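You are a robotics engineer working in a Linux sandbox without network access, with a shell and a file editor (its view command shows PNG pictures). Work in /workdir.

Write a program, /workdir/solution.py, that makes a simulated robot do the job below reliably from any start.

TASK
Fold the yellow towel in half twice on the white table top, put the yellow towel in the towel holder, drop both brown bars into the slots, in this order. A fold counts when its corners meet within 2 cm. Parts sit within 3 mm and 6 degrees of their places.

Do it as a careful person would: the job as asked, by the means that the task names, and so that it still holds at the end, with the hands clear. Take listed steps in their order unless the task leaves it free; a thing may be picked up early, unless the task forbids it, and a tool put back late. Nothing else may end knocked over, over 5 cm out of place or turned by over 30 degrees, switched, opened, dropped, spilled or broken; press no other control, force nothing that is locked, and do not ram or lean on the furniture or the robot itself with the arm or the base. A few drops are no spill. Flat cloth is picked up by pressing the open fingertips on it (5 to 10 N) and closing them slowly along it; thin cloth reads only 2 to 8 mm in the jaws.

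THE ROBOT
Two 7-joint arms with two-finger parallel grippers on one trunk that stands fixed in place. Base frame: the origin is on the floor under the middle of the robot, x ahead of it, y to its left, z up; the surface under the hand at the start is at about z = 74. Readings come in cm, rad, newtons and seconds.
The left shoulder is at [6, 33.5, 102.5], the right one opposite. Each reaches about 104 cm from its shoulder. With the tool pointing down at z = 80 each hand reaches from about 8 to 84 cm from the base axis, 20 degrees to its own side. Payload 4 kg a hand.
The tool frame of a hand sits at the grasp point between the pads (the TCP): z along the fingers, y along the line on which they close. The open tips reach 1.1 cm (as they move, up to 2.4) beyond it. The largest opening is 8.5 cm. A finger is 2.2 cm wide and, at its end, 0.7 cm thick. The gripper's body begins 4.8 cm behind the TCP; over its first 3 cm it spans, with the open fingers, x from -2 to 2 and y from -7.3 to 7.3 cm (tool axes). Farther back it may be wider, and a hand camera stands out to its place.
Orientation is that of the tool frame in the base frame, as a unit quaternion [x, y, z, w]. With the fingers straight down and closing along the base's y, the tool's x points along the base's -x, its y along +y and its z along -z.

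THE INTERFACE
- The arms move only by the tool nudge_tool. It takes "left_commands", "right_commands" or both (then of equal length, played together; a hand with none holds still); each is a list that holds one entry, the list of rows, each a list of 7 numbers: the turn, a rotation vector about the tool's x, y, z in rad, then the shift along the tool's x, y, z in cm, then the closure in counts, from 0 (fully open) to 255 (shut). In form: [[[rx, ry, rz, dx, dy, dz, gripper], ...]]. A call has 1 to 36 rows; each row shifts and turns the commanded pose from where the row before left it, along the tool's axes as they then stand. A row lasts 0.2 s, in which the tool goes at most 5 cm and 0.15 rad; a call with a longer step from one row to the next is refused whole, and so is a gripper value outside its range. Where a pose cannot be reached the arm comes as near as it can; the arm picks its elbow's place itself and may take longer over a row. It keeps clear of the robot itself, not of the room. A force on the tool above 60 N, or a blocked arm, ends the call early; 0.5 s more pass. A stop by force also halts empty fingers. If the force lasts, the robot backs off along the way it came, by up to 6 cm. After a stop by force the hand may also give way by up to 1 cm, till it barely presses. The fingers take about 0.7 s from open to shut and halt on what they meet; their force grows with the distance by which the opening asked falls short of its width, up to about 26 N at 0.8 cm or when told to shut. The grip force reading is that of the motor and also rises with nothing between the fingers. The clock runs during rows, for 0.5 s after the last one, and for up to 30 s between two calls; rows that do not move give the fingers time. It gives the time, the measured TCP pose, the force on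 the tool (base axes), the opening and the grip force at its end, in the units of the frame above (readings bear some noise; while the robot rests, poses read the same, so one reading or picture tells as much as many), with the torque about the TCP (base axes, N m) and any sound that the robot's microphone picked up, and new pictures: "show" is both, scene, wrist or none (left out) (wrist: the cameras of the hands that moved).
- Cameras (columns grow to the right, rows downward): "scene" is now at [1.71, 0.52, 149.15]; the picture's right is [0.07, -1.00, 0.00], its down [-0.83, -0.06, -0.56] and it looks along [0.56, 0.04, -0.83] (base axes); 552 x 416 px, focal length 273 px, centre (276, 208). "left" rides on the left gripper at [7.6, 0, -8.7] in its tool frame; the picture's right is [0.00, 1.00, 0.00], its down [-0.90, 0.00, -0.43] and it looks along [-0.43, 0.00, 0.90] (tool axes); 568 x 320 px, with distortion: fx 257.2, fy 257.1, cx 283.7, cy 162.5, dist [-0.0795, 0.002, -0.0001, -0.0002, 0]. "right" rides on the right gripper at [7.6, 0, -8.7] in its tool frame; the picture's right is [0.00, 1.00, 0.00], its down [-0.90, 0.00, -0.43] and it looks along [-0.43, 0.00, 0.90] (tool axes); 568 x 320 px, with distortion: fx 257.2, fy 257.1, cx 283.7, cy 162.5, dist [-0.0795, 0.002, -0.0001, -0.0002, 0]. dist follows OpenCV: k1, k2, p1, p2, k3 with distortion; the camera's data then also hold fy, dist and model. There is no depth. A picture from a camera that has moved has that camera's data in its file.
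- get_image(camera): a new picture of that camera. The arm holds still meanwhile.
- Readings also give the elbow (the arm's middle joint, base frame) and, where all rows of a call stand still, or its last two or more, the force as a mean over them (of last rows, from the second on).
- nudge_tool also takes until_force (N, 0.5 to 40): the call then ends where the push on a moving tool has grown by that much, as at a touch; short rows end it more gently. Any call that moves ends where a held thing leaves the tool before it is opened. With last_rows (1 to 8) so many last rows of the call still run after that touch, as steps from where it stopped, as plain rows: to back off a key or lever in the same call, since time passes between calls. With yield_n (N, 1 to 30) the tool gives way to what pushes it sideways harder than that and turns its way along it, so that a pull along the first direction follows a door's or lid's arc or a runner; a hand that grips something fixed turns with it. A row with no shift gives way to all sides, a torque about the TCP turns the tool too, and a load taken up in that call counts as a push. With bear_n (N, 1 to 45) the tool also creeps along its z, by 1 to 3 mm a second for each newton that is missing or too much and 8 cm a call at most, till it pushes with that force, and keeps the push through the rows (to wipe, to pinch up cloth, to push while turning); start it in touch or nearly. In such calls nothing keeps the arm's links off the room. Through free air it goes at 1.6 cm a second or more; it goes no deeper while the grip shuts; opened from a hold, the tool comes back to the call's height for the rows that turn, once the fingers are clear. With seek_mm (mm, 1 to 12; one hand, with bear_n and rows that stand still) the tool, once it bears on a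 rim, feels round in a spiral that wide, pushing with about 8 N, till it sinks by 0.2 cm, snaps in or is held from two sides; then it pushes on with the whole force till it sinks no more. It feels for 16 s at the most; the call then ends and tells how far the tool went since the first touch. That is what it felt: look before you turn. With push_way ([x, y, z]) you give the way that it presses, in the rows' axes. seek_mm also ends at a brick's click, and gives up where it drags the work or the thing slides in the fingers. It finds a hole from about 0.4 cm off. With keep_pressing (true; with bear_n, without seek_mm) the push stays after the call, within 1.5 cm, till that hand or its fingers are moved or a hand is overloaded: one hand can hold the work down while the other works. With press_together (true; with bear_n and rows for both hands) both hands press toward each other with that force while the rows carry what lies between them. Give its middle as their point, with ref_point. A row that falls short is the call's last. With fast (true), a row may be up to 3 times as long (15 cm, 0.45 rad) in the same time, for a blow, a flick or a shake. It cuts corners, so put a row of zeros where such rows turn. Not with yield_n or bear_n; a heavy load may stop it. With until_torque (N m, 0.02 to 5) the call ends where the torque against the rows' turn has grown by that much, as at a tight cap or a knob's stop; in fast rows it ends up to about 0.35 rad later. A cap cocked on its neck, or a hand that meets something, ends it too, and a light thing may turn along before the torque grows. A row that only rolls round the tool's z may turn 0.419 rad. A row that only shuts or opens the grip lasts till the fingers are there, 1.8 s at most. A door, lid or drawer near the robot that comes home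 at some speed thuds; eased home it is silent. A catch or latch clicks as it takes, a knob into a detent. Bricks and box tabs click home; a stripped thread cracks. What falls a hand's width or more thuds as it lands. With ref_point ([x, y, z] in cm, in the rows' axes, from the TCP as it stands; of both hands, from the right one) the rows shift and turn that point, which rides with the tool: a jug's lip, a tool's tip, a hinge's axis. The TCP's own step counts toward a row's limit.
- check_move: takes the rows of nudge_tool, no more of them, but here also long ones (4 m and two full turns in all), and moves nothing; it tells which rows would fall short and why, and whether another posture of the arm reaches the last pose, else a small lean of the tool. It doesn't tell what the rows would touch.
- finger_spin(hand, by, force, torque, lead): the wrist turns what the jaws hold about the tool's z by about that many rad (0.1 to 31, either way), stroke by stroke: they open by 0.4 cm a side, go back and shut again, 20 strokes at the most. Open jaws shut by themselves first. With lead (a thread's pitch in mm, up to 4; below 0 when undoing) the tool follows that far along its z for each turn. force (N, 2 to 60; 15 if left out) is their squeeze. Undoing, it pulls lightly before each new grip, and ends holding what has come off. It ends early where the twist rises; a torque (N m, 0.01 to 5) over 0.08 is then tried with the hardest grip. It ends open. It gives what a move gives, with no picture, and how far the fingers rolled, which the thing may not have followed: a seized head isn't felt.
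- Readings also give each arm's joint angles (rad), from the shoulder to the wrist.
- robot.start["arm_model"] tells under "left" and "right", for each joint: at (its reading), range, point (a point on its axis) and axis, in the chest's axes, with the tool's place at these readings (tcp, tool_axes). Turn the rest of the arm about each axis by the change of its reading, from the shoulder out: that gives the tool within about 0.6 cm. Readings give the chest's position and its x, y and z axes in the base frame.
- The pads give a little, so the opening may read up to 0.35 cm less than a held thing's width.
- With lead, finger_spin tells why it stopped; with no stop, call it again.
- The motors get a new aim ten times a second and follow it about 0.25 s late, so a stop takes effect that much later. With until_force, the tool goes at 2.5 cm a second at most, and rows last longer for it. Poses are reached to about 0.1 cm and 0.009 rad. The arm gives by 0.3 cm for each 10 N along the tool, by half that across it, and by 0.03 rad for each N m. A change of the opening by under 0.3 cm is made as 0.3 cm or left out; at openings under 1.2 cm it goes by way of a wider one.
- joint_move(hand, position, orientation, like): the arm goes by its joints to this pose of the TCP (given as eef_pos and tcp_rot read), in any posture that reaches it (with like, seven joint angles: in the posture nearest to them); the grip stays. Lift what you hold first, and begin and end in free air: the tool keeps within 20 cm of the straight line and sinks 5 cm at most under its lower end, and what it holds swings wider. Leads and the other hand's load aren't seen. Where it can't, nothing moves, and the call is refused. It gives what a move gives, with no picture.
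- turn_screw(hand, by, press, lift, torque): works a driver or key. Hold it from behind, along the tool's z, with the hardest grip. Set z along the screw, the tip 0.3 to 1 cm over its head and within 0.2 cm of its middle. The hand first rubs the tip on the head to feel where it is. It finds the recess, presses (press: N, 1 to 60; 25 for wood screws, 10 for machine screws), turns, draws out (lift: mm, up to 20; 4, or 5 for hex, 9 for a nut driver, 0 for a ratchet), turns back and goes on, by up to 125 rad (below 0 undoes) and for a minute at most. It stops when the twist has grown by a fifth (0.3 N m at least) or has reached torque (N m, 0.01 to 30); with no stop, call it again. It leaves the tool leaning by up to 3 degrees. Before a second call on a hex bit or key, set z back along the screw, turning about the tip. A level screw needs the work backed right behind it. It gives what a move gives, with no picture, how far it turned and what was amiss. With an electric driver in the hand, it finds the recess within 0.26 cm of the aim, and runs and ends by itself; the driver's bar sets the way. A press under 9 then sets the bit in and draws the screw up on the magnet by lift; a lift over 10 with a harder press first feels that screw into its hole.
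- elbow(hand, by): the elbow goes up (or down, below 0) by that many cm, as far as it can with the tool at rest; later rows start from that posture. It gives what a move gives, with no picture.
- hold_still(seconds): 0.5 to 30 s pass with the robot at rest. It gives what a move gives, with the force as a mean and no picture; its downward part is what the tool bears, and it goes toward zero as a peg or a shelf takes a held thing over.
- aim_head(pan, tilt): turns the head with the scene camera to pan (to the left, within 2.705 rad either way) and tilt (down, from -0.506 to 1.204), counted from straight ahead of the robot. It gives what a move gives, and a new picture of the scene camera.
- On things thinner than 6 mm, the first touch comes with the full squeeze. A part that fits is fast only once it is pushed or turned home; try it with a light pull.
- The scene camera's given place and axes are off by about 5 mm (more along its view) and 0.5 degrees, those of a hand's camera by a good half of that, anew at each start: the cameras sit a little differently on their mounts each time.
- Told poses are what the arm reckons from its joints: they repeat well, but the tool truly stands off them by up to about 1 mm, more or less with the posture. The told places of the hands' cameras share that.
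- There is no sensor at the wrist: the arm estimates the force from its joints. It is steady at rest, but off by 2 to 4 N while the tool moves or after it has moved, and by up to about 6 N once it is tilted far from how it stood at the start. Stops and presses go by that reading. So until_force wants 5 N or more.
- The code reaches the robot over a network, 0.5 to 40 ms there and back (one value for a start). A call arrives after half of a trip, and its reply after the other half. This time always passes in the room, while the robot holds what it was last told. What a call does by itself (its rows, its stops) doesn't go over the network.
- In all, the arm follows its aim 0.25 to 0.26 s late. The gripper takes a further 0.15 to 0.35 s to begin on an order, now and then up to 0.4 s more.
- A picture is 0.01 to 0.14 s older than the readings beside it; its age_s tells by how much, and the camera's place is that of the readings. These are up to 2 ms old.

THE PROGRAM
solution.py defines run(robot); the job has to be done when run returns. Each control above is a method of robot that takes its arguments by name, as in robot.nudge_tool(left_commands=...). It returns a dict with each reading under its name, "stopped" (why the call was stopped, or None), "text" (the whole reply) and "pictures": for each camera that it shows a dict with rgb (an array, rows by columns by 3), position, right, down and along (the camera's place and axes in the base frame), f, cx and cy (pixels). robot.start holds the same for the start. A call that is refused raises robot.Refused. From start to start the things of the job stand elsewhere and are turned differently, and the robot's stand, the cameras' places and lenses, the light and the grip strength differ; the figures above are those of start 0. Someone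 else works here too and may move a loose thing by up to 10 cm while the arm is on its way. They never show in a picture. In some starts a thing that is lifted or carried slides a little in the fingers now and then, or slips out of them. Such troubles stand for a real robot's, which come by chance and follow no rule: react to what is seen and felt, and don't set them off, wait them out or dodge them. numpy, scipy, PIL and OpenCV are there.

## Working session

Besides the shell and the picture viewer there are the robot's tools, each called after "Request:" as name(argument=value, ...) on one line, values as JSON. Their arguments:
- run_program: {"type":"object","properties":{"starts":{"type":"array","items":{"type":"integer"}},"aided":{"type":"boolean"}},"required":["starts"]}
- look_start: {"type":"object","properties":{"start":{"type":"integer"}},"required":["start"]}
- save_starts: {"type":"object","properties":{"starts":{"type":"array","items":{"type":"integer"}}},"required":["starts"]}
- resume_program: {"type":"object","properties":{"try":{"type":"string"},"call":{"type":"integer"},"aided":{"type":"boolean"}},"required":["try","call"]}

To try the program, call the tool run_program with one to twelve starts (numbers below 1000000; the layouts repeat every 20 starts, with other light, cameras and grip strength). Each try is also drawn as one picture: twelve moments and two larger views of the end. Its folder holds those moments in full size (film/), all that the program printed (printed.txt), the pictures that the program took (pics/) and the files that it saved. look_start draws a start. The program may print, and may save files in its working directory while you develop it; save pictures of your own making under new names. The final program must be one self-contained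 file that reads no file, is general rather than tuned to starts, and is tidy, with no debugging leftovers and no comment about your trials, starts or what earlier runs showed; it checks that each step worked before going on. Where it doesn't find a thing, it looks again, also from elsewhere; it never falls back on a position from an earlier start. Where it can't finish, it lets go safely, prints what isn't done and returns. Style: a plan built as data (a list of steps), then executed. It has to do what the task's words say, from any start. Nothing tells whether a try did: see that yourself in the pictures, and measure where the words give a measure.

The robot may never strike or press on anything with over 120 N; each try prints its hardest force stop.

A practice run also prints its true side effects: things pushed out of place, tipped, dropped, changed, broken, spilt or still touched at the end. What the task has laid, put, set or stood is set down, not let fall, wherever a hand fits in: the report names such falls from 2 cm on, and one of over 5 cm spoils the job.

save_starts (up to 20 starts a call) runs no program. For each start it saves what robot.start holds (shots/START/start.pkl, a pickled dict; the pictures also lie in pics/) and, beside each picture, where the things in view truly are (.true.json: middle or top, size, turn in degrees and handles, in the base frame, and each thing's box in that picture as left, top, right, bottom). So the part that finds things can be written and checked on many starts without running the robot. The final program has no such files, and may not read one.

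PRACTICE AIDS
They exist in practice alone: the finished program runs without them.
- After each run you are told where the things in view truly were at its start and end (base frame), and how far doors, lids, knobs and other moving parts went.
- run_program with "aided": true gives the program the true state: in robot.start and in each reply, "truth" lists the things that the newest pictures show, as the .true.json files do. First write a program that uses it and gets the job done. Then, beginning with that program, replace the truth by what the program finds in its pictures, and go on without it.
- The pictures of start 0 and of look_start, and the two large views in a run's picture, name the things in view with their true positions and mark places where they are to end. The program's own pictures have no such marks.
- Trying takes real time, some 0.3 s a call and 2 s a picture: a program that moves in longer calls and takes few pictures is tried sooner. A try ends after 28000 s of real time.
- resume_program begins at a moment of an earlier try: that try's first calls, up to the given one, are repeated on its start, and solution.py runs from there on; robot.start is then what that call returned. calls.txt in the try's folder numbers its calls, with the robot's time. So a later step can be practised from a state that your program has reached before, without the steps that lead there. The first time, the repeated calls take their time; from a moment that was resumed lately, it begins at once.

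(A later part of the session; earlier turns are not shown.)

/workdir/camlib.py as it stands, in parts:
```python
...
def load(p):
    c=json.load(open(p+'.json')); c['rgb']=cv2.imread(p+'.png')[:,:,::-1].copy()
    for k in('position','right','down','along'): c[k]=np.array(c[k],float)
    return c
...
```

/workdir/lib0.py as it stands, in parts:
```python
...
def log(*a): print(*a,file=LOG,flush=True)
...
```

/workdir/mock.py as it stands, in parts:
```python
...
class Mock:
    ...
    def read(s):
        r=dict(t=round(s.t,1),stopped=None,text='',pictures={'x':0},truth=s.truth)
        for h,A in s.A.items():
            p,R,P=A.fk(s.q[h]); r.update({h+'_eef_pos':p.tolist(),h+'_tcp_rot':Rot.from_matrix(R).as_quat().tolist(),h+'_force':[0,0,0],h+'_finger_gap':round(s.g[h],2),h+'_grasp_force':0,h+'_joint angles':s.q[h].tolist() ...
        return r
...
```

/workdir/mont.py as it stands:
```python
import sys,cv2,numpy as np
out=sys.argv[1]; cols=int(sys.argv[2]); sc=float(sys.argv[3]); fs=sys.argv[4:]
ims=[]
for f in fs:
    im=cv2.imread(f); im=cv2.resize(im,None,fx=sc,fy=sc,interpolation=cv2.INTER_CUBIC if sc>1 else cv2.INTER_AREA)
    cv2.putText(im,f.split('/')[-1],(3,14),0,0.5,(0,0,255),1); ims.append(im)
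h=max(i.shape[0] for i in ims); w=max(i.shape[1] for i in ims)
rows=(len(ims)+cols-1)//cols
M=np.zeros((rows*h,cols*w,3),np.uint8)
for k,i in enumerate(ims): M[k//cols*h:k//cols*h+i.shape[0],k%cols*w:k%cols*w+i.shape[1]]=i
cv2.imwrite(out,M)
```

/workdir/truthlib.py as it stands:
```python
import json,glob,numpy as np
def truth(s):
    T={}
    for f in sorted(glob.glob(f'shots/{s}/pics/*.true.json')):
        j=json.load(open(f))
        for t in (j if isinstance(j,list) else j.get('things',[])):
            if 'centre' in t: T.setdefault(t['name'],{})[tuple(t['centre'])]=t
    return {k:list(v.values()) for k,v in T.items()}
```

```bash
cd /workdir && cat seg.py; ls runs/011_start0 runs/011_start0/pics | head -120; cat runs/011_start0/calls.txt | cut -c1-150 | head -30; cat shots/0/pics/000_scene.true.json | head -120
```

```text
from fitik import *
def sd(a,b,c,d):
    t=np.linspace(0,1,25)[:,None]; P=a+(b-a)*t; Q=c+(d-c)*t
    return np.linalg.norm(P[:,None]-Q[None],axis=2).min()
def links(A,q):
    t,R,P=A.fk(q); return [(P[1],P[3]),(P[3],P[5]),(P[5],t)]
if __name__=='__main__':
  for run,ss in(('011',(1,5,10,12,19)),):
   for s in ss:
    h=pickle.load(open(f'runs/{run}_start{s}/hist.pkl','rb')); st=pickle.load(open(f'shots/{s}/start.pkl','rb'))
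    A={k:Arm(st['arm_model'][k]) for k in('left','right')}
    for (t0,a),(t1,b) in zip(h,h[1:]):
        if not any(k in t1 for k in('lift','over')) or 'F1' in t1: continue
        q0,q1=a['left_joint angles'],b['left_joint angles']; p1,R1,_=A['left'].fk(q1)
        ex=np.degrees(A['left'].swivel(q1)-A['left'].swivel(track(A['left'],q0,p1,R1)))
        L=links(A['left'],q1); R=links(A['right'],b['right_joint angles'])
        print(s,t1,'ex %.0f sw %.0f rsw %.0f'%(ex,np.degrees(A['left'].swivel(q1)),np.degrees(A['right'].swivel(b['right_joint angles']))),'fore-fore %.1f fore-hand %.1f hand-hand %.1f'%(sd(*L[1],*R[1]),sd(*L[1],*R[2]),sd(*L[2],*R[2])))
  print(np.round(A['left'].pt,1),np.round(A['left'].ax,2))
runs/011_start0:
calls.txt
film
film.png
hist.pkl
log.txt
pics
printed.txt
solution.py

runs/011_start0/pics:
000_left.json
000_left.png
000_right.json
000_right.png
000_scene.json
000_scene.png
001_left.json
001_left.png
001_right.json
001_right.png
002_left.json
002_left.png
002_right.json
002_right.png
003_left.json
003_left.png
003_right.json
003_right.png
006_left.json
006_left.png
006_right.json
006_right.png
007_left.json
007_left.png
007_right.json
007_right.png
010_left.json
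010_left.png
010_right.json
010_right.png
012_left.json
012_left.png
012_right.json
012_right.png
015_left.json
015_left.png
015_right.json
015_right.png
019_left.json
019_left.png
019_right.json
019_right.png
021_left.json
021_left.png
021_right.json
021_right.png
022_left.json
022_left.png
022_right.json
022_right.png
023_left.json
023_left.png
023_right.json
023_right.png
026_left.json
026_left.png
026_right.json
026_right.png
028_left.json
028_left.png
028_right.json
028_right.png
031_left.json
031_left.png
031_right.json
031_right.png
034_left.json
034_left.png
034_right.json
034_right.png
035_left.json
035_left.png
035_right.json
035_right.png
037_left.json
037_left.png
037_right.json
037_right.png
039_left.json
039_left.png
039_right.json
039_right.png
041_left.json
041_left.png
041_right.json
041_right.png
044_left.json
044_left.png
044_right.json
044_right.png
048_left.json
048_left.png
048_right.json
048_right.png
049_left.json
049_left.png
049_right.json
049_right.png
054_left.json
054_left.png
054_right.json
054_right.png
055_left.json
055_left.png
055_right.json
055_right.png
056_left.json
056_left.png
056_right.json
1 1.1 s nudge_tool
2 4.0 s nudge_tool
3 7.0 s nudge_tool
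4 8.7 s nudge_tool
5 10.7 s nudge_tool
6 12.4 s nudge_tool
7 14.5 s nudge_tool
8 23.2 s nudge_tool
9 25.7 s nudge_tool
10 31.5 s nudge_tool
11 39.1 s nudge_tool
12 40.6 s nudge_tool
13 42.5 s nudge_tool
14 44.3 s nudge_tool
15 46.4 s nudge_tool
16 48.1 s nudge_tool
17 49.9 s nudge_tool
18 52.0 s nudge_tool
19 59.7 s nudge_tool
20 62.2 s nudge_tool
21 67.7 s nudge_tool
22 73.8 s nudge_tool
23 75.3 s nudge_tool
24 77.2 s nudge_tool
25 79.2 s nudge_tool
26 81.6 s nudge_tool
27 83.7 s nudge_tool
28 92.8 s nudge_tool
29 95.3 s nudge_tool
30 99.9 s nudge_tool
{"time_s": 0.0, "things": [{"name": "yellow towel", "centre": [60.0, -1.5, 74.1], "corners": [[45.4, 19.3, 74.1], [45.4, -22.1, 74.1], [74.7, -22.4, 74.1], [74.6, 19.3, 74.1]], "top_z": 75.0, "own_corners": [[74.6, 19.3, 74.1], [45.4, 19.3, 74.1], [45.4, -22.1, 74.1], [74.7, -22.4, 74.1]], "lies_open": 0.99, "box": [228, 156, 359, 231]}, {"name": "white table top", "top": [73.5, -21.5, 74.0], "size": [146.0, 68.0], "yaw": 90.0}, {"name": "towel holder", "top": [59.0, 35.5, 74.8], "size": [21.2, 28.2], "yaw": 90.0}, {"name": "holder bar", "centre": [58.5, -27.9, 75.0], "size": [24.2, 1.8, 2.0], "yaw": -179.0, "tilt": 0, "foot_top_z": [74.0, 76.0], "box": [366, 168, 383, 229]}, {"name": "holder bar", "centre": [60.3, -37.7, 75.0], "size": [24.2, 1.8, 2.0], "yaw": 179.0, "tilt": 0, "foot_top_z": [74.0, 76.0], "box": [394, 165, 412, 226]}, {"name": "towel holder", "centre": [59.0, 35.5, 77.0], "size": [23.6, 30.6, 6.0], "yaw": -90.0, "tilt": 0, "foot_top_z": [74.0, 80.0], "box": [136, 148, 229, 226]}, {"name": "teal mailer left inner wall", "centre": [53.5, -43.8, 74.1], "handles": [[53.5, -42.0, 74.1]], "moves": "turns", "axis": [1.0, 0.0, 0.0], "pivot": [53.5, -46.4, 74.1], "now": 0.0, "shut_open": [90.0, 0.0], "box": [413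, 200, 437, 227]}, {"name": "teal mailer left wall top", "centre": [53.5, -46.7, 74.1], "moves": "turns", "axis": [1.0, 0.0, 0.0], "pivot": [53.5, -47.1, 74.1], "now": 0.0, "shut_open": [90.0, 0.0], "box": [429, 201, 439, 228]}, {"name": "teal mailer left outer wall", "centre": [53.5, -49.7, 74.1], "moves": "turns", "axis": [1.0, 0.0, 0.0], "pivot": [53.5, -52.4, 74.1], "now": -0.0, "shut_open": [90.0, 0.0], "box": [430, 200, 457, 230]}, {"name": "teal mailer left front ear", "centre": [45.6, -50.4, 74.1], "handles": [[46.0, -48.5, 74.1]], "moves": "turns", "axis": [1.0, 0.0, 0.0], "pivot": [45.4, -52.7, 74.1], "now": -0.0, "shut_open": [90.0, 0.0], "box": [442, 229, 463, 244]}, {"name": "teal mailer left back ear", "centre": [61.4, -50.4, 74.1], "handles": [[61.0, -48.5, 74.1]], "moves": "turns", "axis": [1.0, 0.0, 0.0], "pivot": [61.6, -52.7, 74.1], "now": 0.0, "shut_open": [90.0, 0.0], "box": [430, 189, 448, 201]}, {"name": "teal mailer left lid wing", "centre": [69.6, -51.6, 74.1], "handles": [[70.7, -49.9, 74.1]], "moves": "turns", "axis": [1.0, 0.0, 0.0], "pivot": [69.3, -53.5, 74.1], "now": 0.0, "shut_open": [90.0, 0.0], "box": [427, 168, 446, 188]}]}
```

View /workdir/start0/pics/000_scene.png

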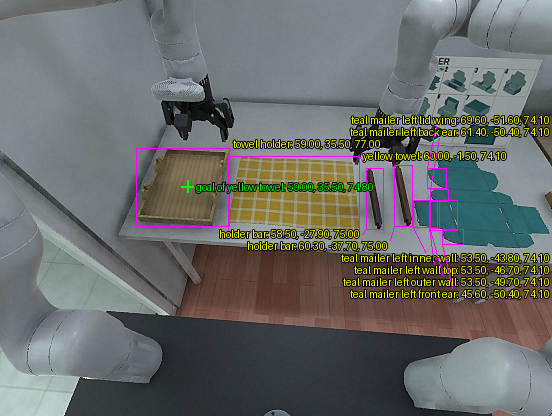

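```bash
cd /workdir && python3 mont.py v/a.png 3 0.9 runs/011_start5/pics/00[123]_left.png runs/011_start5/pics/00[123]_right.png runs/011_start7/pics/00[123]_left.png runs/011_start7/pics/00[123]_right.png; python3 mont.py v/b.png 4 0.7 shots/{0,1,2,3,4,5,6,7,8,9,10,11,12,13,14,15,16,17,18,19}/pics/000_scene.png; cat runs/011_start5/pics/001_left.json; sed -n '/def job/,$p' runs/011_start5/solution.py | head -20
```

```text
{"position": [34.41, 18.37, 108.08], "right": [-0.0017, 1.0, 0.0019], "down": [0.9034, 0.0007, 0.4288], "along": [0.4288, 0.0024, -0.9034], "f": 257.2, "cx": 283.7, "cy": 162.5, "fy": 257.1, "dist": [-0.0795, 0.002, -0.0001, -0.0002, 0], "model": "radial", "age_s": 0.077}
```

View /workdir/v/a.png

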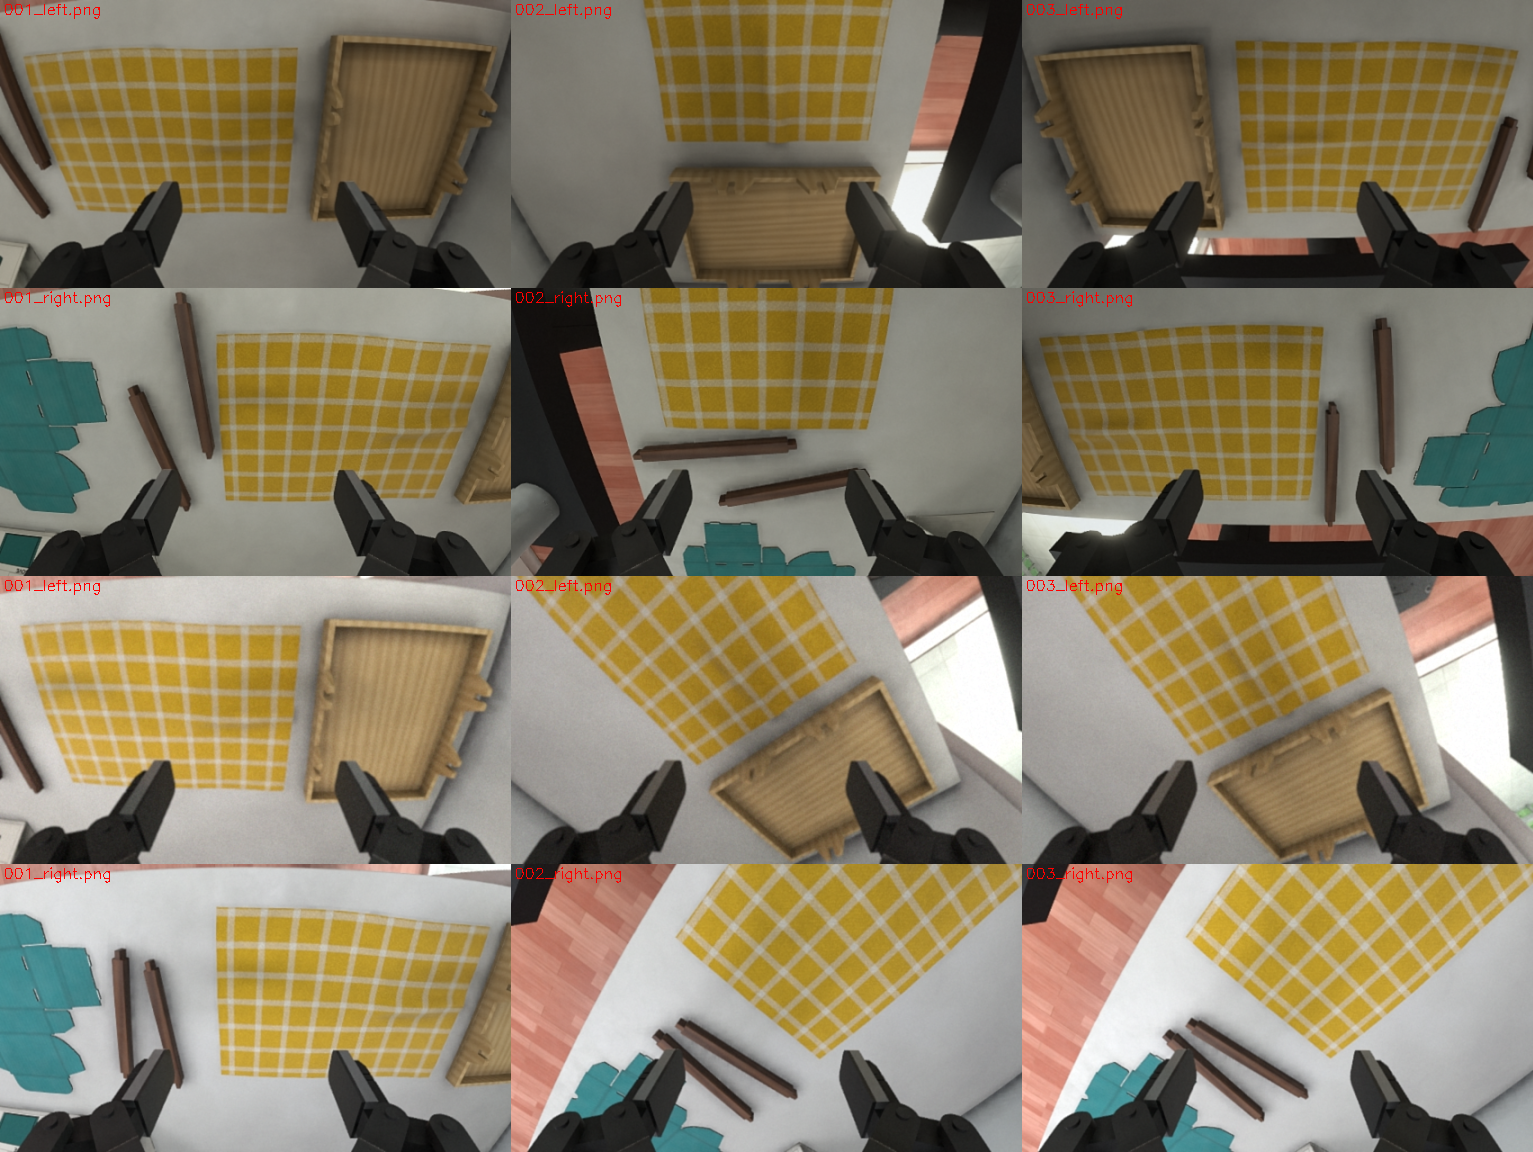

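View /workdir/v/b.png

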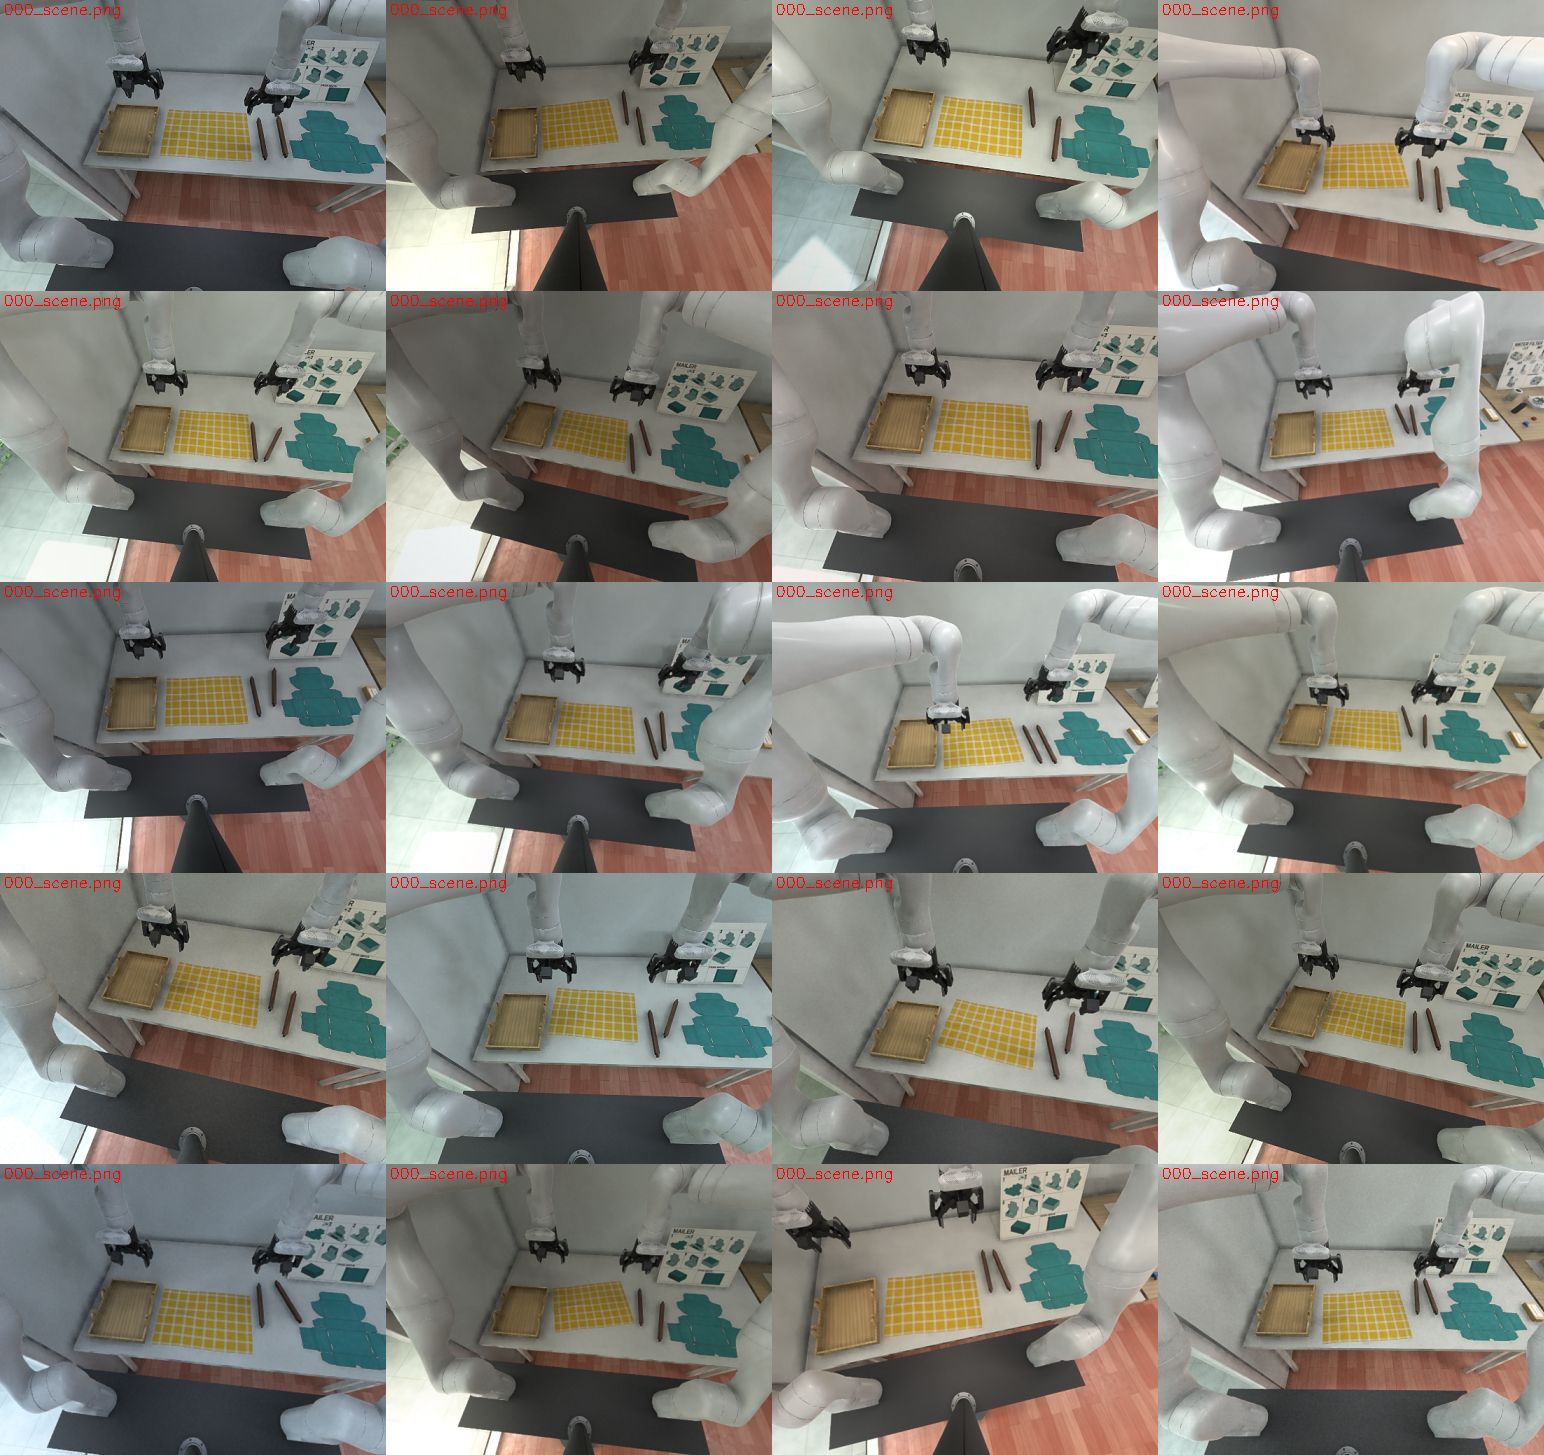

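```bash
cd /workdir && mkdir -p src && cat > src/a_base.py <<'EOF'
import cv2
import numpy as np
from scipy.optimize import least_squares
from scipy.spatial.transform import Rotation

HANDS = ("left", "right")
X, Y, Z = np.eye(3)
TABLE = 74.0


def unit(v):
    return np.asarray(v, float) / np.linalg.norm(v)


def turn(rotvec):
    return cv2.Rodrigues(np.asarray(rotvec, float))[0]


def rotvec(matrix):
    return Rotation.from_matrix(matrix).as_rotvec()


def way(angle):
    return np.array([np.cos(angle), np.sin(angle), 0.0])


def heading(v):
    return np.arctan2(v[1], v[0])


def at(point, z):
    return np.array([point[0], point[1], z], float)

EOF
cat > src/b_view.py <<'EOF'

class View:
    """A picture and its camera. `mount` corrects the camera's pose: a turn and a shift in its own axes."""

    def __init__(self, picture, mount=np.zeros(6)):
        self.picture = picture
        axes = np.column_stack([picture[k] for k in ("right", "down", "along")])
        self.axes = axes @ turn(mount[:3])
        self.eye = np.array(picture["position"]) + axes @ mount[3:]
        self.focal = np.array([picture["f"], picture.get("fy", picture["f"])])
        self.centre = np.array([picture["cx"], picture["cy"]])
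        self.dist = np.array(picture.get("dist", np.zeros(5)), float)
        self.rgb = None

    def pixels(self, points):
        local = (points - self.eye) @ self.axes
        flat = local[..., :2] / np.maximum(local[..., 2:], 1e-3)
        r2 = np.minimum((flat ** 2).sum(-1, keepdims=True), 3.0)
        return flat * (1 + self.dist[0] * r2 + self.dist[1] * r2 ** 2) * self.focal + self.centre

    def on_plane(self, pixels, z):
        flat = bent = (pixels - self.centre) / self.focal
        for _ in range(12):
            r2 = (flat ** 2).sum(-1, keepdims=True)
            flat = bent / (1 + self.dist[0] * r2 + self.dist[1] * r2 ** 2)
        rays = flat @ self.axes[:, :2].T + self.axes[:, 2]
        return self.eye + rays * ((z - self.eye[2]) / rays[..., 2])[..., None]

    def colours(self, points):
        if self.rgb is None:
            rgb = np.asarray(self.picture["rgb"], np.float32) + 4
            r, g, b = np.moveaxis(np.log(rgb), -1, 0)
            grey = (abs(r - g) < 0.2) & (abs(g - b) < 0.25) & (g > np.median(g) - 0.5) & (rgb.max(-1) < 250)
            self.rgb = rgb / np.median(rgb[grey], 0)
        uv = self.pixels(points).astype(np.float32)
        rgb = cv2.remap(self.rgb, uv[..., 0], uv[..., 1], cv2.INTER_LINEAR, borderValue=(np.nan,) * 3)
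        r, g, b = np.moveaxis(np.log(rgb), -1, 0)
        return r - g, g - b, g


def grid(middle, half, step):
    ticks = np.arange(-half, half, step)
    return middle + ticks[:, None, None] * X + ticks[None, :, None] * Y
EOF
cat > t1.py <<'EOF'
exec(open('src/a_base.py').read()+open('src/b_view.py').read())
from camlib import load
from truthlib import truth
import sys
rows=[]
for s,f in((5,'001_left'),(5,'003_right'),(7,'001_left'),(0,'003_left')):
    v=View(load(f'runs/011_start{s}/pics/{f}')); c=np.array(truth(s)['yellow towel'][0]['centre'])
    P=grid(c+Y*(14 if 'left' in f else -14),40,0.16)[125:375][::-1,::-1]
    a,b,l=v.colours(P)
    rows.append(np.hstack([np.clip(np.nan_to_num(x),0,255).astype(np.uint8) for x in(a*500+60,b*250+40,l*130+200)]))
cv2.imwrite('v/a.png',np.vstack(rows))
EOF
python3 t1.py
```

```text
(no output)
```

View /workdir/v/a.png

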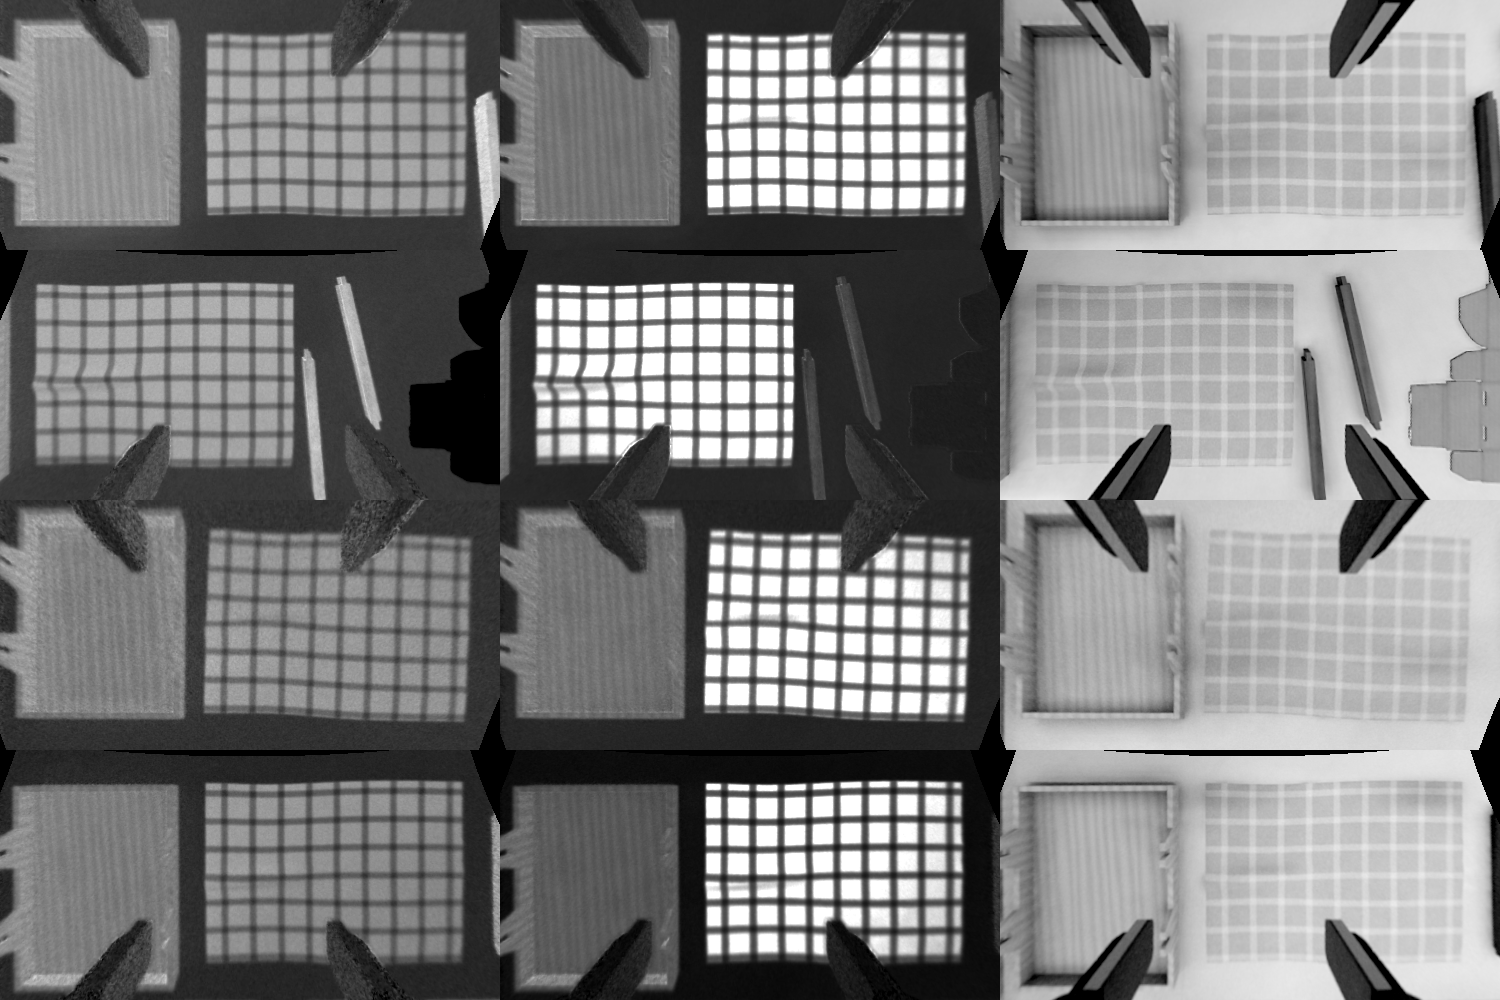

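```bash
cd /workdir && cat > src/b_view.py <<'EOF'

class View:
    """A picture and its camera. `mount` corrects the camera's pose: a turn and a shift in its own axes."""

    def __init__(self, picture, mount=np.zeros(6)):
        self.picture = picture
        axes = np.column_stack([picture[k] for k in ("right", "down", "along")])
        self.axes = axes @ turn(mount[:3])
        self.eye = np.array(picture["position"]) + axes @ mount[3:]
        self.focal = np.array([picture["f"], picture.get("fy", picture["f"])])
        self.centre = np.array([picture["cx"], picture["cy"]])
        self.dist = np.array(picture.get("dist", np.zeros(5)), float)

    def bend(self, flat):
        r2 = np.minimum((flat ** 2).sum(-1, keepdims=True), 3.0)
        return 1 + self.dist[0] * r2 + self.dist[1] * r2 ** 2

    def pixels(self, points):
        local = (points - self.eye) @ self.axes
        flat = local[..., :2] / np.maximum(local[..., 2:], 1e-3)
        return flat * self.bend(flat) * self.focal + self.centre

    def on_plane(self, pixels, z):
        flat = bent = (pixels - self.centre) / self.focal
        for _ in range(12):
            flat = bent / self.bend(flat)
        rays = flat @ self.axes[:, :2].T + self.axes[:, 2]
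        return self.eye + rays * ((z - self.eye[2]) / rays[..., 2])[..., None]

    @cached_property
    def balanced(self):
        """The picture in units of the table's white, with NaN on the black fingers."""
        rgb = np.asarray(self.picture["rgb"], np.float32) + 4
        soft = cv2.blur(rgb, (7, 7))
        red, yellow, light = hues(soft)
        grey = (abs(red) < 0.15) & (abs(red + yellow) < 0.22) & (soft.max(-1) < 250)
        grey &= light > np.percentile(light, 75) - 0.6
        white = np.median(soft[grey], 0) if grey.sum() > 200 else np.full(3, np.percentile(soft, 90))
        red, _, light = hues(soft / white)
        black = cv2.morphologyEx(np.uint8((light < -1.2) & (red < 0.1)), cv2.MORPH_OPEN, disc(3))
        return np.where(cv2.dilate(black, disc(9))[..., None], np.nan, rgb / white).astype(np.float32)

    def colours(self, points):
        uv = self.pixels(points).astype(np.float32)
        return cv2.remap(self.balanced, uv[..., 0], uv[..., 1], cv2.INTER_LINEAR, borderValue=(np.nan,) * 3)


def hues(rgb):
    """Redness, yellowness and lightness; the first two do not change in a shadow."""
    r, g, b = np.moveaxis(np.log(rgb), -1, 0)
    return r - g, g - b, g


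def disc(radius):
    return cv2.getStructuringElement(cv2.MORPH_ELLIPSE, (2 * int(radius) + 1,) * 2)


def grid(middle, half, step):
    ticks = np.arange(-half, half, step)
    return middle + ticks[:, None, None] * X + ticks[None, :, None] * Y


def cloth_mask(rgb, step):
    """The yellow checks, with the white stripes between them filled in."""
    red, yellow, _ = hues(rgb)
    checks = cv2.morphologyEx(np.uint8((yellow > 0.55) & (yellow > 2 * red)), cv2.MORPH_OPEN, disc(0.25 / step))
    return cv2.morphologyEx(checks, cv2.MORPH_CLOSE, np.ones((int(2.4 / step) | 1,) * 2, np.uint8))


def calibrate(pictures, middle):
    """The mount of a hand camera for which its pictures of the flat towel agree with each other."""
    step = 0.12
    points = grid(at(middle, CLOTH), 30, step)
    views = [View(p) for p in pictures]
    tops = [v.colours(points) for v in views]
    greys = [np.uint8(np.clip(np.nan_to_num(hues(t)[1]) * 180 + 30, 0, 255)) for t in tops]
    usable = [cv2.erode(np.uint8(np.isfinite(t[..., 0])), disc(2.5 / step)) for t in tops]
    matches = []
    for i, j in combinations(range(len(views)), 2):
        both = usable[i] & usable[j] & cloth_mask(tops[i], step)
        here = cv2.goodFeaturesToTrack(greys[i], 100, 0.1, 2.5 / step, mask=both, blockSize=9)
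        if here is None:
            continue
        there, found, _ = cv2.calcOpticalFlowPyrLK(greys[i], greys[j], here, None, winSize=(27, 27), maxLevel=1)
        spots = [points[0, 0] + step * p[found == 1] @ np.array([Y, X]) for p in (here, there)]
        matches.append((i, views[i].pixels(spots[0]), j, views[j].pixels(spots[1])))

    def misfit(mount):
        moved = [View(p, mount) for p in pictures]
        gaps = [(moved[i].on_plane(a, CLOTH) - moved[j].on_plane(b, CLOTH))[:, :2].ravel() for i, a, j, b in matches]
        return np.concatenate(gaps + [0.03 * mount / MOUNT_PLAY])

    mount = least_squares(misfit, np.zeros(6), loss="soft_l1", f_scale=0.03, x_scale=MOUNT_PLAY).x
    return least_squares(misfit, mount, loss="cauchy", f_scale=0.03, x_scale=MOUNT_PLAY).x

EOF
sed -i 's/^import cv2/from functools import cached_property\nfrom itertools import combinations\n\nimport cv2/; s/^TABLE = 74.0/TABLE = 74.0\nCLOTH = TABLE + 0.15\nMOUNT_PLAY = np.array([0.005] * 3 + [0.3] * 3)/' src/a_base.py
cat > src/c_find.py <<'EOF'

def best_box(mask, points, size, margin, angles):
    """Score, middle and angle of the box that best covers the mask and has a clear margin round it."""
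    step = points[1, 0, 0] - points[0, 0, 0]
    reach = int((np.hypot(*size) / 2 + margin) / step) + 1
    u, v = np.mgrid[-reach:reach + 1, -reach:reach + 1] * step
    best = (-np.inf, None, None)
    for angle in angles:
        c, s, _ = way(angle)
        out = np.maximum(abs(u * c + v * s) - size[0] / 2, abs(v * c - u * s) - size[1] / 2)
        inside, ring = out <= 0, (out > 0) & (out <= margin)
        score = cv2.filter2D(mask, -1, inside / inside.sum() - ring / ring.sum(), borderType=cv2.BORDER_CONSTANT)
        if score.max() > best[0]:
            best = (score.max(), points[np.unravel_index(score.argmax(), score.shape)], angle)
    return best


def fused(views, points, classify):
    """The mean of a mask over the views that see each point; a middling value where none does."""
    total = seen = 0
    for view in views:
        rgb = view.colours(points)
        known = np.isfinite(rgb[..., 0])
        total, seen = total + classify(rgb) * known, seen + known
    return np.float32(np.where(seen > 0, total / np.maximum(seen, 1), 0.4))


def fit_prism(views, middle, angle, sides, tone, reaches):
    """Slides and turns an upright prism that stands on the table till its outline lies on the pictures' edges.

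    A side is (outward normal, distance from the middle, spans along it, height), in the prism's own axes.
    Returns the middle, the angle, and for each side the number of points that agree with the result.
    """
    for reach in reaches:
        axes = turn(Z * angle)
        across = np.arange(-reach - 0.3, reach + 0.3, 0.02)
        rows, shifts, owners = [], [], []
        for view, (index, (normal, distance, spans, height)) in product(views, enumerate(sides)):
            normal = axes @ normal
            faces_us = (view.eye - middle) @ normal > distance
            along = np.concatenate([np.linspace(a, b, int((b - a) / 0.3) + 3) for a, b in spans])
            edge = at(middle + normal * distance, TABLE + (0 if faces_us else height)) + np.outer(along, np.cross(Z, normal))
            profile = tone(view.colours(edge[:, None] + across[:, None] * normal))
            drop = -gaussian_filter1d(profile, 5, axis=1, order=1)
            peak = np.nan_to_num(drop[:, 15:-15]).argmax(1) + 15
            strength = drop[np.arange(len(edge)), peak]
            good = np.isfinite(profile).all(1) & (strength > 0.004)
            for point, shift in zip(edge[good], across[peak[good]]):
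                rows.append([normal[0], normal[1], np.cross(point - middle, normal)[2]])
                shifts.append(shift)
                owners.append(index)
        if len(rows) < 10:
            return middle, angle, np.zeros(len(sides))
        rows, shifts, change = np.array(rows), np.array(shifts), np.zeros(3)
        for scale in np.geomspace(reach, 0.06, 12):
            weighted = rows.T / (1 + ((shifts - rows @ change) / scale) ** 2)
            change = np.linalg.solve(weighted @ rows + 0.01 * np.eye(3), weighted @ shifts)
        middle, angle = middle + [change[0], change[1], 0], angle + change[2]
    agree = abs(shifts - rows @ change) < 0.15
    return middle, angle, np.bincount(np.array(owners)[agree], minlength=len(sides))


HOLDER_SIZE = (30.6, 23.6)
HOLDER_SIDES = [(s * X, 15.3, [(-11.3, 11.3)], 3.0) for s in (1, -1)] + \
               [(s * Y, 11.8, [(-14.8, -9.5), (-2, 2), (9.5, 14.8)], 3.0) for s in (1, -1)]
BAR_SIZE = (24.2, 1.8)
BAR_SIDES = [(s * X, 12.1, [(-0.2, 0.2)], 2.0) for s in (1, -1)] + [(s * Y, 0.9, [(-10.3, 10.3)], 2.0) for s in (1, -1)]


def spot_holder(views, near, radius):
    step = 0.5

    def wood(rgb):
        red, yellow, _ = hues(rgb)
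        return np.where(cloth_mask(rgb, step), 0.5, (yellow > 0.16) & (red > 0.04) & (red < yellow))

    points = grid(at(near, TABLE + 2), radius + 20, step)
    score, middle, angle = best_box(fused(views, points, wood), points, HOLDER_SIZE, 2.0, np.radians(np.arange(-45, 46, 3)))
    return (score, at(middle, TABLE), angle)


def spot_bar(views, near, radius):
    def brown(rgb):
        red, yellow, light = hues(rgb)
        return (red > 0.1) & (red > 0.9 * yellow) & (light < -0.45)

    points = grid(at(near, TABLE + 1), radius + 14, 0.4)
    mask = fused(views, points, brown)
    out = []
    for _ in range(3):
        score, middle, angle = best_box(mask, points, (23.5, 2.4), 1.6, np.radians(np.arange(-90, 90, 3)))
        out.append((score, at(middle, TABLE), angle))
        local = abs((points - middle) @ turn(Z * angle))
        mask[(local[..., 0] < 14) & (local[..., 1] < 2)] = 0
    return out
EOF
sed -i 's/import combinations/import combinations, product/; s/^from scipy.optimize/from scipy.ndimage import gaussian_filter1d\nfrom scipy.optimize/' src/a_base.py
cat > t1.py <<'EOF'
exec(''.join(open(f'src/{f}.py').read() for f in('a_base','b_view','c_find')))
from camlib import load
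from truthlib import truth
import sys,time
np.set_printoptions(precision=2,suppress=True,linewidth=200)
warm=lambda c:c[...,0]-c[...,2]
for s in (0,1,3,5,6,10,11,12,14,15,19):
    T=truth(s); c=np.array(T['yellow towel'][0]['centre']); H=np.array(T['towel holder'][0]['centre'])
    P=[load(f'runs/011_start{s}/pics/00{k}_left') for k in(1,2,3)]
    t=time.time(); m=calibrate(P,c); t=time.time()-t
    out=[]
    for mm in(np.zeros(6),m):
        for p in P:
            v=View(p,mm); mid,ang,n=fit_prism([v],at(H,74),0,HOLDER_SIDES,warm,(1.0,0.5,0.3))
            out.append('%5.2f %5.2f %5.2f'%(*(mid-H)[:2],np.degrees(ang)))
    print(s,np.degrees(m[:3]),m[3:],'%.1fs'%t,'\n   ',' |'.join(out),n)
EOF
python3 t1.py
```

```text
0 [-0.24 -0.19  0.73] [ 0.34  0.2  -0.61] 0.2s 
    -0.29 -0.36  0.33 |-0.19 -0.27  0.21 |-0.05  0.12  0.28 | 0.05  0.20 -0.50 | 0.15  0.21 -0.68 | 0.16  0.15 -0.50 [78 26 56 56]
1 [-0.25 -0.34  0.29] [-0.07  0.05  0.17] 0.2s 
    -0.27  0.42 -0.18 |-0.19 -0.13 -0.23 | 0.04 -0.26 -0.05 | 0.15  0.08 -0.46 | 0.19  0.14 -0.51 |-0.08  0.06 -0.56 [73  0 54 56]
3 [-0.13  0.09  0.05] [ 0.22 -0.22  0.11] 0.2s 
     0.21 -0.19 -0.17 | 0.39  0.31 -0.17 |-0.64  0.51  0.03 | 0.06 -0.01 -0.07 | 0.10  0.11 -0.18 |-0.52  0.10 -0.26 [77  0 53 56]
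5 [ 0.16 -0.1  -0.13] [-0.12  0.11 -0.7 ] 0.2s 
     0.10 -0.36  0.11 |-0.52 -0.13 -0.04 |-0.29 -0.45  0.05 |-0.21 -0.02  0.06 |-0.09  0.03  0.06 |-0.05  0.02  0.08 [78  1 53 56]
6 [-0.27  0.04 -0.  ] [ 0.02 -0.09 -1.  ] 0.2s 
     0.14 -0.28  0.08 |-0.51 -0.08  0.27 |-0.41 -0.18  0.17 |-0.22  0.12  0.05 |-0.08  0.17  0.20 |-0.10  0.12  0.15 [78 34 54 55]
10 [ 0.22  0.13 -0.3 ] [-0.09  0.18 -0.45] 0.2s 
     0.07 -0.12 -0.25 | 0.05 -0.10 -0.18 |-0.21 -0.18 -0.22 |-0.21 -0.04  0.09 |-0.20  0.03  0.01 |-0.19 -0.01 -0.04 [78 35 56 56]
11 [-0.29 -0.11  0.18] [ 0.01  0.03 -0.47] 0.2s 
    -0.16  0.04  0.22 |-0.44 -0.22  0.36 |-0.16 -0.11  0.28 |-0.09  0.14  0.05 |-0.05  0.20  0.00 |-0.08  0.12  0.00 [78 36 56 56]
12 [-0.27  0.4   0.12] [-0.05  0.04 -0.76] 0.2s 
    -0.01 -0.28  0.35 |-0.29 -0.12  0.51 |-0.16  0.03  0.29 |-0.17  0.24  0.40 |-0.12  0.23  0.35 |-0.09  0.16  0.42 [78 36 56 56]Traceback (most recent call last):
  File "/workdir/t1.py", line 9, in <module>
    P=[load(f'runs/011_start{s}/pics/00{k}_left') for k in(1,2,3)]
       ~~~~^^^^^^^^^^^^^^^^^^^^^^^^^^^^^^^^^^^^^^
  File "/workdir/camlib.py", line 3, in load
    c=json.load(open(p+'.json')); c['rgb']=cv2.imread(p+'.png')[:,:,::-1].copy()
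                ~~~~^^^^^^^^^^^
FileNotFoundError: [Errno 2] No such file or directory: 'runs/011_start14/pics/003_left.json'
```

```bash
cd /workdir && python3 - <<'EOF'
import re
s=open('src/b_view.py').read(); s=s[:s.index('def calibrate')]; open('src/b_view.py','w').write(s)
s=open('src/c_find.py').read()
a=s.index('def fit_prism'); b=s.index('HOLDER_SIZE')
s=s[:a]+'''def edge_marks(view, middle, angle, sides, tone, reach):
    """Where the outline of an upright prism on the table shows in a view: rows of (column, row, z, side).

    A side is (outward normal, distance from the middle, spans along it, height), in the prism's own axes.
    """
    across = np.arange(-reach - 0.3, reach + 0.3, 0.02)
    marks = []
    for index, (normal, distance, spans, height) in enumerate(sides):
        normal = turn(Z * angle) @ normal
        z = TABLE if (view.eye - middle) @ normal > distance else TABLE + height
        along = np.concatenate([np.linspace(a, b, int((b - a) / 0.3) + 3) for a, b in spans])
        edge = at(middle + normal * distance, z) + np.outer(along, np.cross(Z, normal))
        profile = tone(view.colours(edge[:, None] + across[:, None] * normal))
        drop = np.nan_to_num(-gaussian_filter1d(profile, 5, axis=1, order=1)[:, 15:-15])
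        good = np.isfinite(profile).all(1) & (drop.max(1) > 0.004)
        pixels = view.pixels(edge + np.outer(across[15 + drop.argmax(1)], normal))[good]
        marks.append(np.column_stack([pixels, np.tile([z, index], (len(pixels), 1))]))
    return np.vstack(marks)


def fit_prism(pictures, mount, middle, angle, sides, tone, calibrate=False):
    """Slides and turns a prism till its outline lies on the pictures' edges; can find the camera's mount too.

    Returns the middle, the angle, the mount and, for each side, the number of marks that agree with them.
    """
    normals, distances = (np.array([side[k] for side in sides]) for k in (0, 1))

    def unpack(p):
        return at(p, TABLE), p[2], (p[3:] if calibrate else mount)

    def gaps(p):
        middle, angle, mount = unpack(p)
        points = np.vstack([View(pic, mount).on_plane(m[:, :2], m[:, 2]) for pic, m in zip(pictures, marks)])
        return ((points - middle) @ turn(Z * angle) * normals[owner]).sum(1) - distances[owner]

    p = np.r_[middle[:2], angle, mount if calibrate else []]
    play = np.r_[3, 3, 0.3, MOUNT_PLAY][:len(p)]
    views = [View(pic, mount) for pic in pictures]
    for reach in (1.4, 0.6, 0.3):
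        middle, angle, fitted = unpack(p)
        marks = [edge_marks(v.remounted(fitted), middle, angle, sides, tone, reach) for v in views]
        owner = np.concatenate([m[:, 3] for m in marks]).astype(int)
        prior = np.r_[p[:3], np.zeros(6)][:len(p)]
        for scale in (reach / 2, reach / 6):
            p = least_squares(lambda p: np.r_[gaps(p), 0.05 * (p - prior) / play], p, x_scale=play,
                              loss="soft_l1" if scale > 0.2 else "cauchy", f_scale=scale).x
    return (*unpack(p), np.bincount(owner[abs(gaps(p)) < 0.15], minlength=len(sides)))


'''+s[b:]
open('src/c_find.py','w').write(s)
s=open('src/b_view.py').read()
s=s.replace('''    def bend(self''','''    def remounted(self, mount):
        view = View(self.picture, mount)
        view.balanced = self.balanced
        return view

    def bend(self''')
open('src/b_view.py','w').write(s)
EOF
cat > t1.py <<'EOF'
exec(''.join(open(f'src/{f}.py').read() for f in('a_base','b_view','c_find')))
from camlib import load
from truthlib import truth
import sys,time
np.set_printoptions(precision=2,suppress=True,linewidth=200)
warm=lambda c:c[...,0]-c[...,2]
DATA=[]
for s in (0,1,3,5,6,10,11,12,15,19):
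    T=truth(s); H=at(T['towel holder'][0]['centre'],74)
    P=[load(f'runs/011_start{s}/pics/00{k}_left') for k in(1,2,3)]
    t=time.time(); mid,ang,m,n=fit_prism(P,np.zeros(6),H+[.4,.3,0],0.02,HOLDER_SIDES,warm,True); t=time.time()-t
    print(s,np.degrees(m[:3]),m[3:],'%.1fs'%t,'err',(mid-H)[:2],'%.2f'%np.degrees(ang),n)
    DATA.append((P,H,m,[edge_marks(View(p,m),mid,ang,HOLDER_SIDES,warm,0.4) for p in P]))
N=np.array([s[0] for s in HOLDER_SIDES])
def f(p,show=False):
    out=[]
    for k,(P,H,m,M) in enumerate(DATA):
        mm=p[6+6*k:12+6*k]; r=[]
        for pic,mk in zip(P,M):
            top=mk[:,2]>75; o=mk[:,3].astype(int)
            pts=View(pic,mm).on_plane(mk[:,:2],np.where(top,77+p[4],74+p[5]))
            r.append(((pts-H)*N[o]).sum(1)-np.where(o<2,15.3+np.where(top,p[0],p[1]),11.8+np.where(top,p[2],p[3])))
        out+=r+[0.05*mm/MOUNT_PLAY]
        if show: print(np.degrees(mm[:3]),mm[3:],'mad %.3f'%np.median(abs(np.concatenate(r))))
    return np.concatenate(out+[p[5:6]*100])
p=least_squares(f,np.r_[np.zeros(6),np.concatenate([d[2] for d in DATA])],loss='cauchy',f_scale=0.05,x_scale=np.r_[[.3]*6,np.tile(MOUNT_PLAY,len(DATA))]).x
print(p[:6]); f(p,True)
EOF
python3 t1.py
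```

```text
0 [-0.16 -0.33  0.92] [ 0.41  0.27 -0.51] 0.2s err [0.19 0.13] -0.72 [145 114 137 166]
1 [-0.19 -0.89  1.46] [0.25 0.02 0.06] 0.2s err [0.48 0.18] -1.80 [171  72 156 165]
3 [-0.09 -0.77  2.1 ] [ 0.78 -0.43 -0.04] 0.4s err [0.63 0.29] -2.45 [215  33 117 113]
5 [ 0.27 -0.   -0.09] [-0.18  0.21 -0.57] 0.3s err [-0.14 -0.06] 0.02 [158 141 152 168]
6 [-0.19 -0.01  0.08] [ 0.06 -0.03 -0.85] 0.3s err [-0.12  0.05] 0.04 [152 135 165 164]
10 [ 0.37  0.21 -0.35] [-0.15  0.3  -0.51] 0.2s err [-0.22  0.03] 0.07 [138 142 167 168]
11 [-0.11 -0.21  0.4 ] [ 0.07  0.15 -0.5 ] 0.2s err [0.01 0.17] -0.22 [158 136 166 168]
12 [-0.18  0.33  0.06] [-0.01  0.11 -0.68] 0.2s err [-0.14  0.17] 0.47 [165 133 159 162]
15 [-0.14 -0.16  0.6 ] [ 0.21  0.09 -0.57] 0.4s err [0.16 0.23] -0.84 [116  96 154 166]
19 [ 0.09 -0.08  0.17] [ 0.03 -0.2   0.33] 0.2s err [0.19 0.1 ] -0.25 [118 173  94 168]
[-0.06 -0.18 -0.04  0.04 -0.36  0.  ]
[-0.11 -0.02  0.33] [0.21 0.18 0.02] mad 0.021
[-0.15 -0.21 -0.14] [-0.12 -0.03  0.56] mad 0.052
[-0.29  0.04  0.17] [ 0.35 -0.65  0.43] mad 0.048
[0.56 0.01 0.09] [-0.3   0.35 -0.17] mad 0.040
[-0.06  0.    0.24] [-0.01 -0.04 -0.38] mad 0.032
[0.53 0.01 0.1 ] [-0.05  0.28 -0.11] mad 0.063
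[-0.13 -0.09  0.26] [-0.03  0.01  0.06] mad 0.022
[-0.2   0.27  0.34] [-0.02 -0.04 -0.12] mad 0.049
[-0.18  0.15 -0.09] [ 0.03 -0.1  -0.01] mad 0.057
[ 0.22 -0.01 -0.12] [ 0.01 -0.22  0.83] mad 0.026
```

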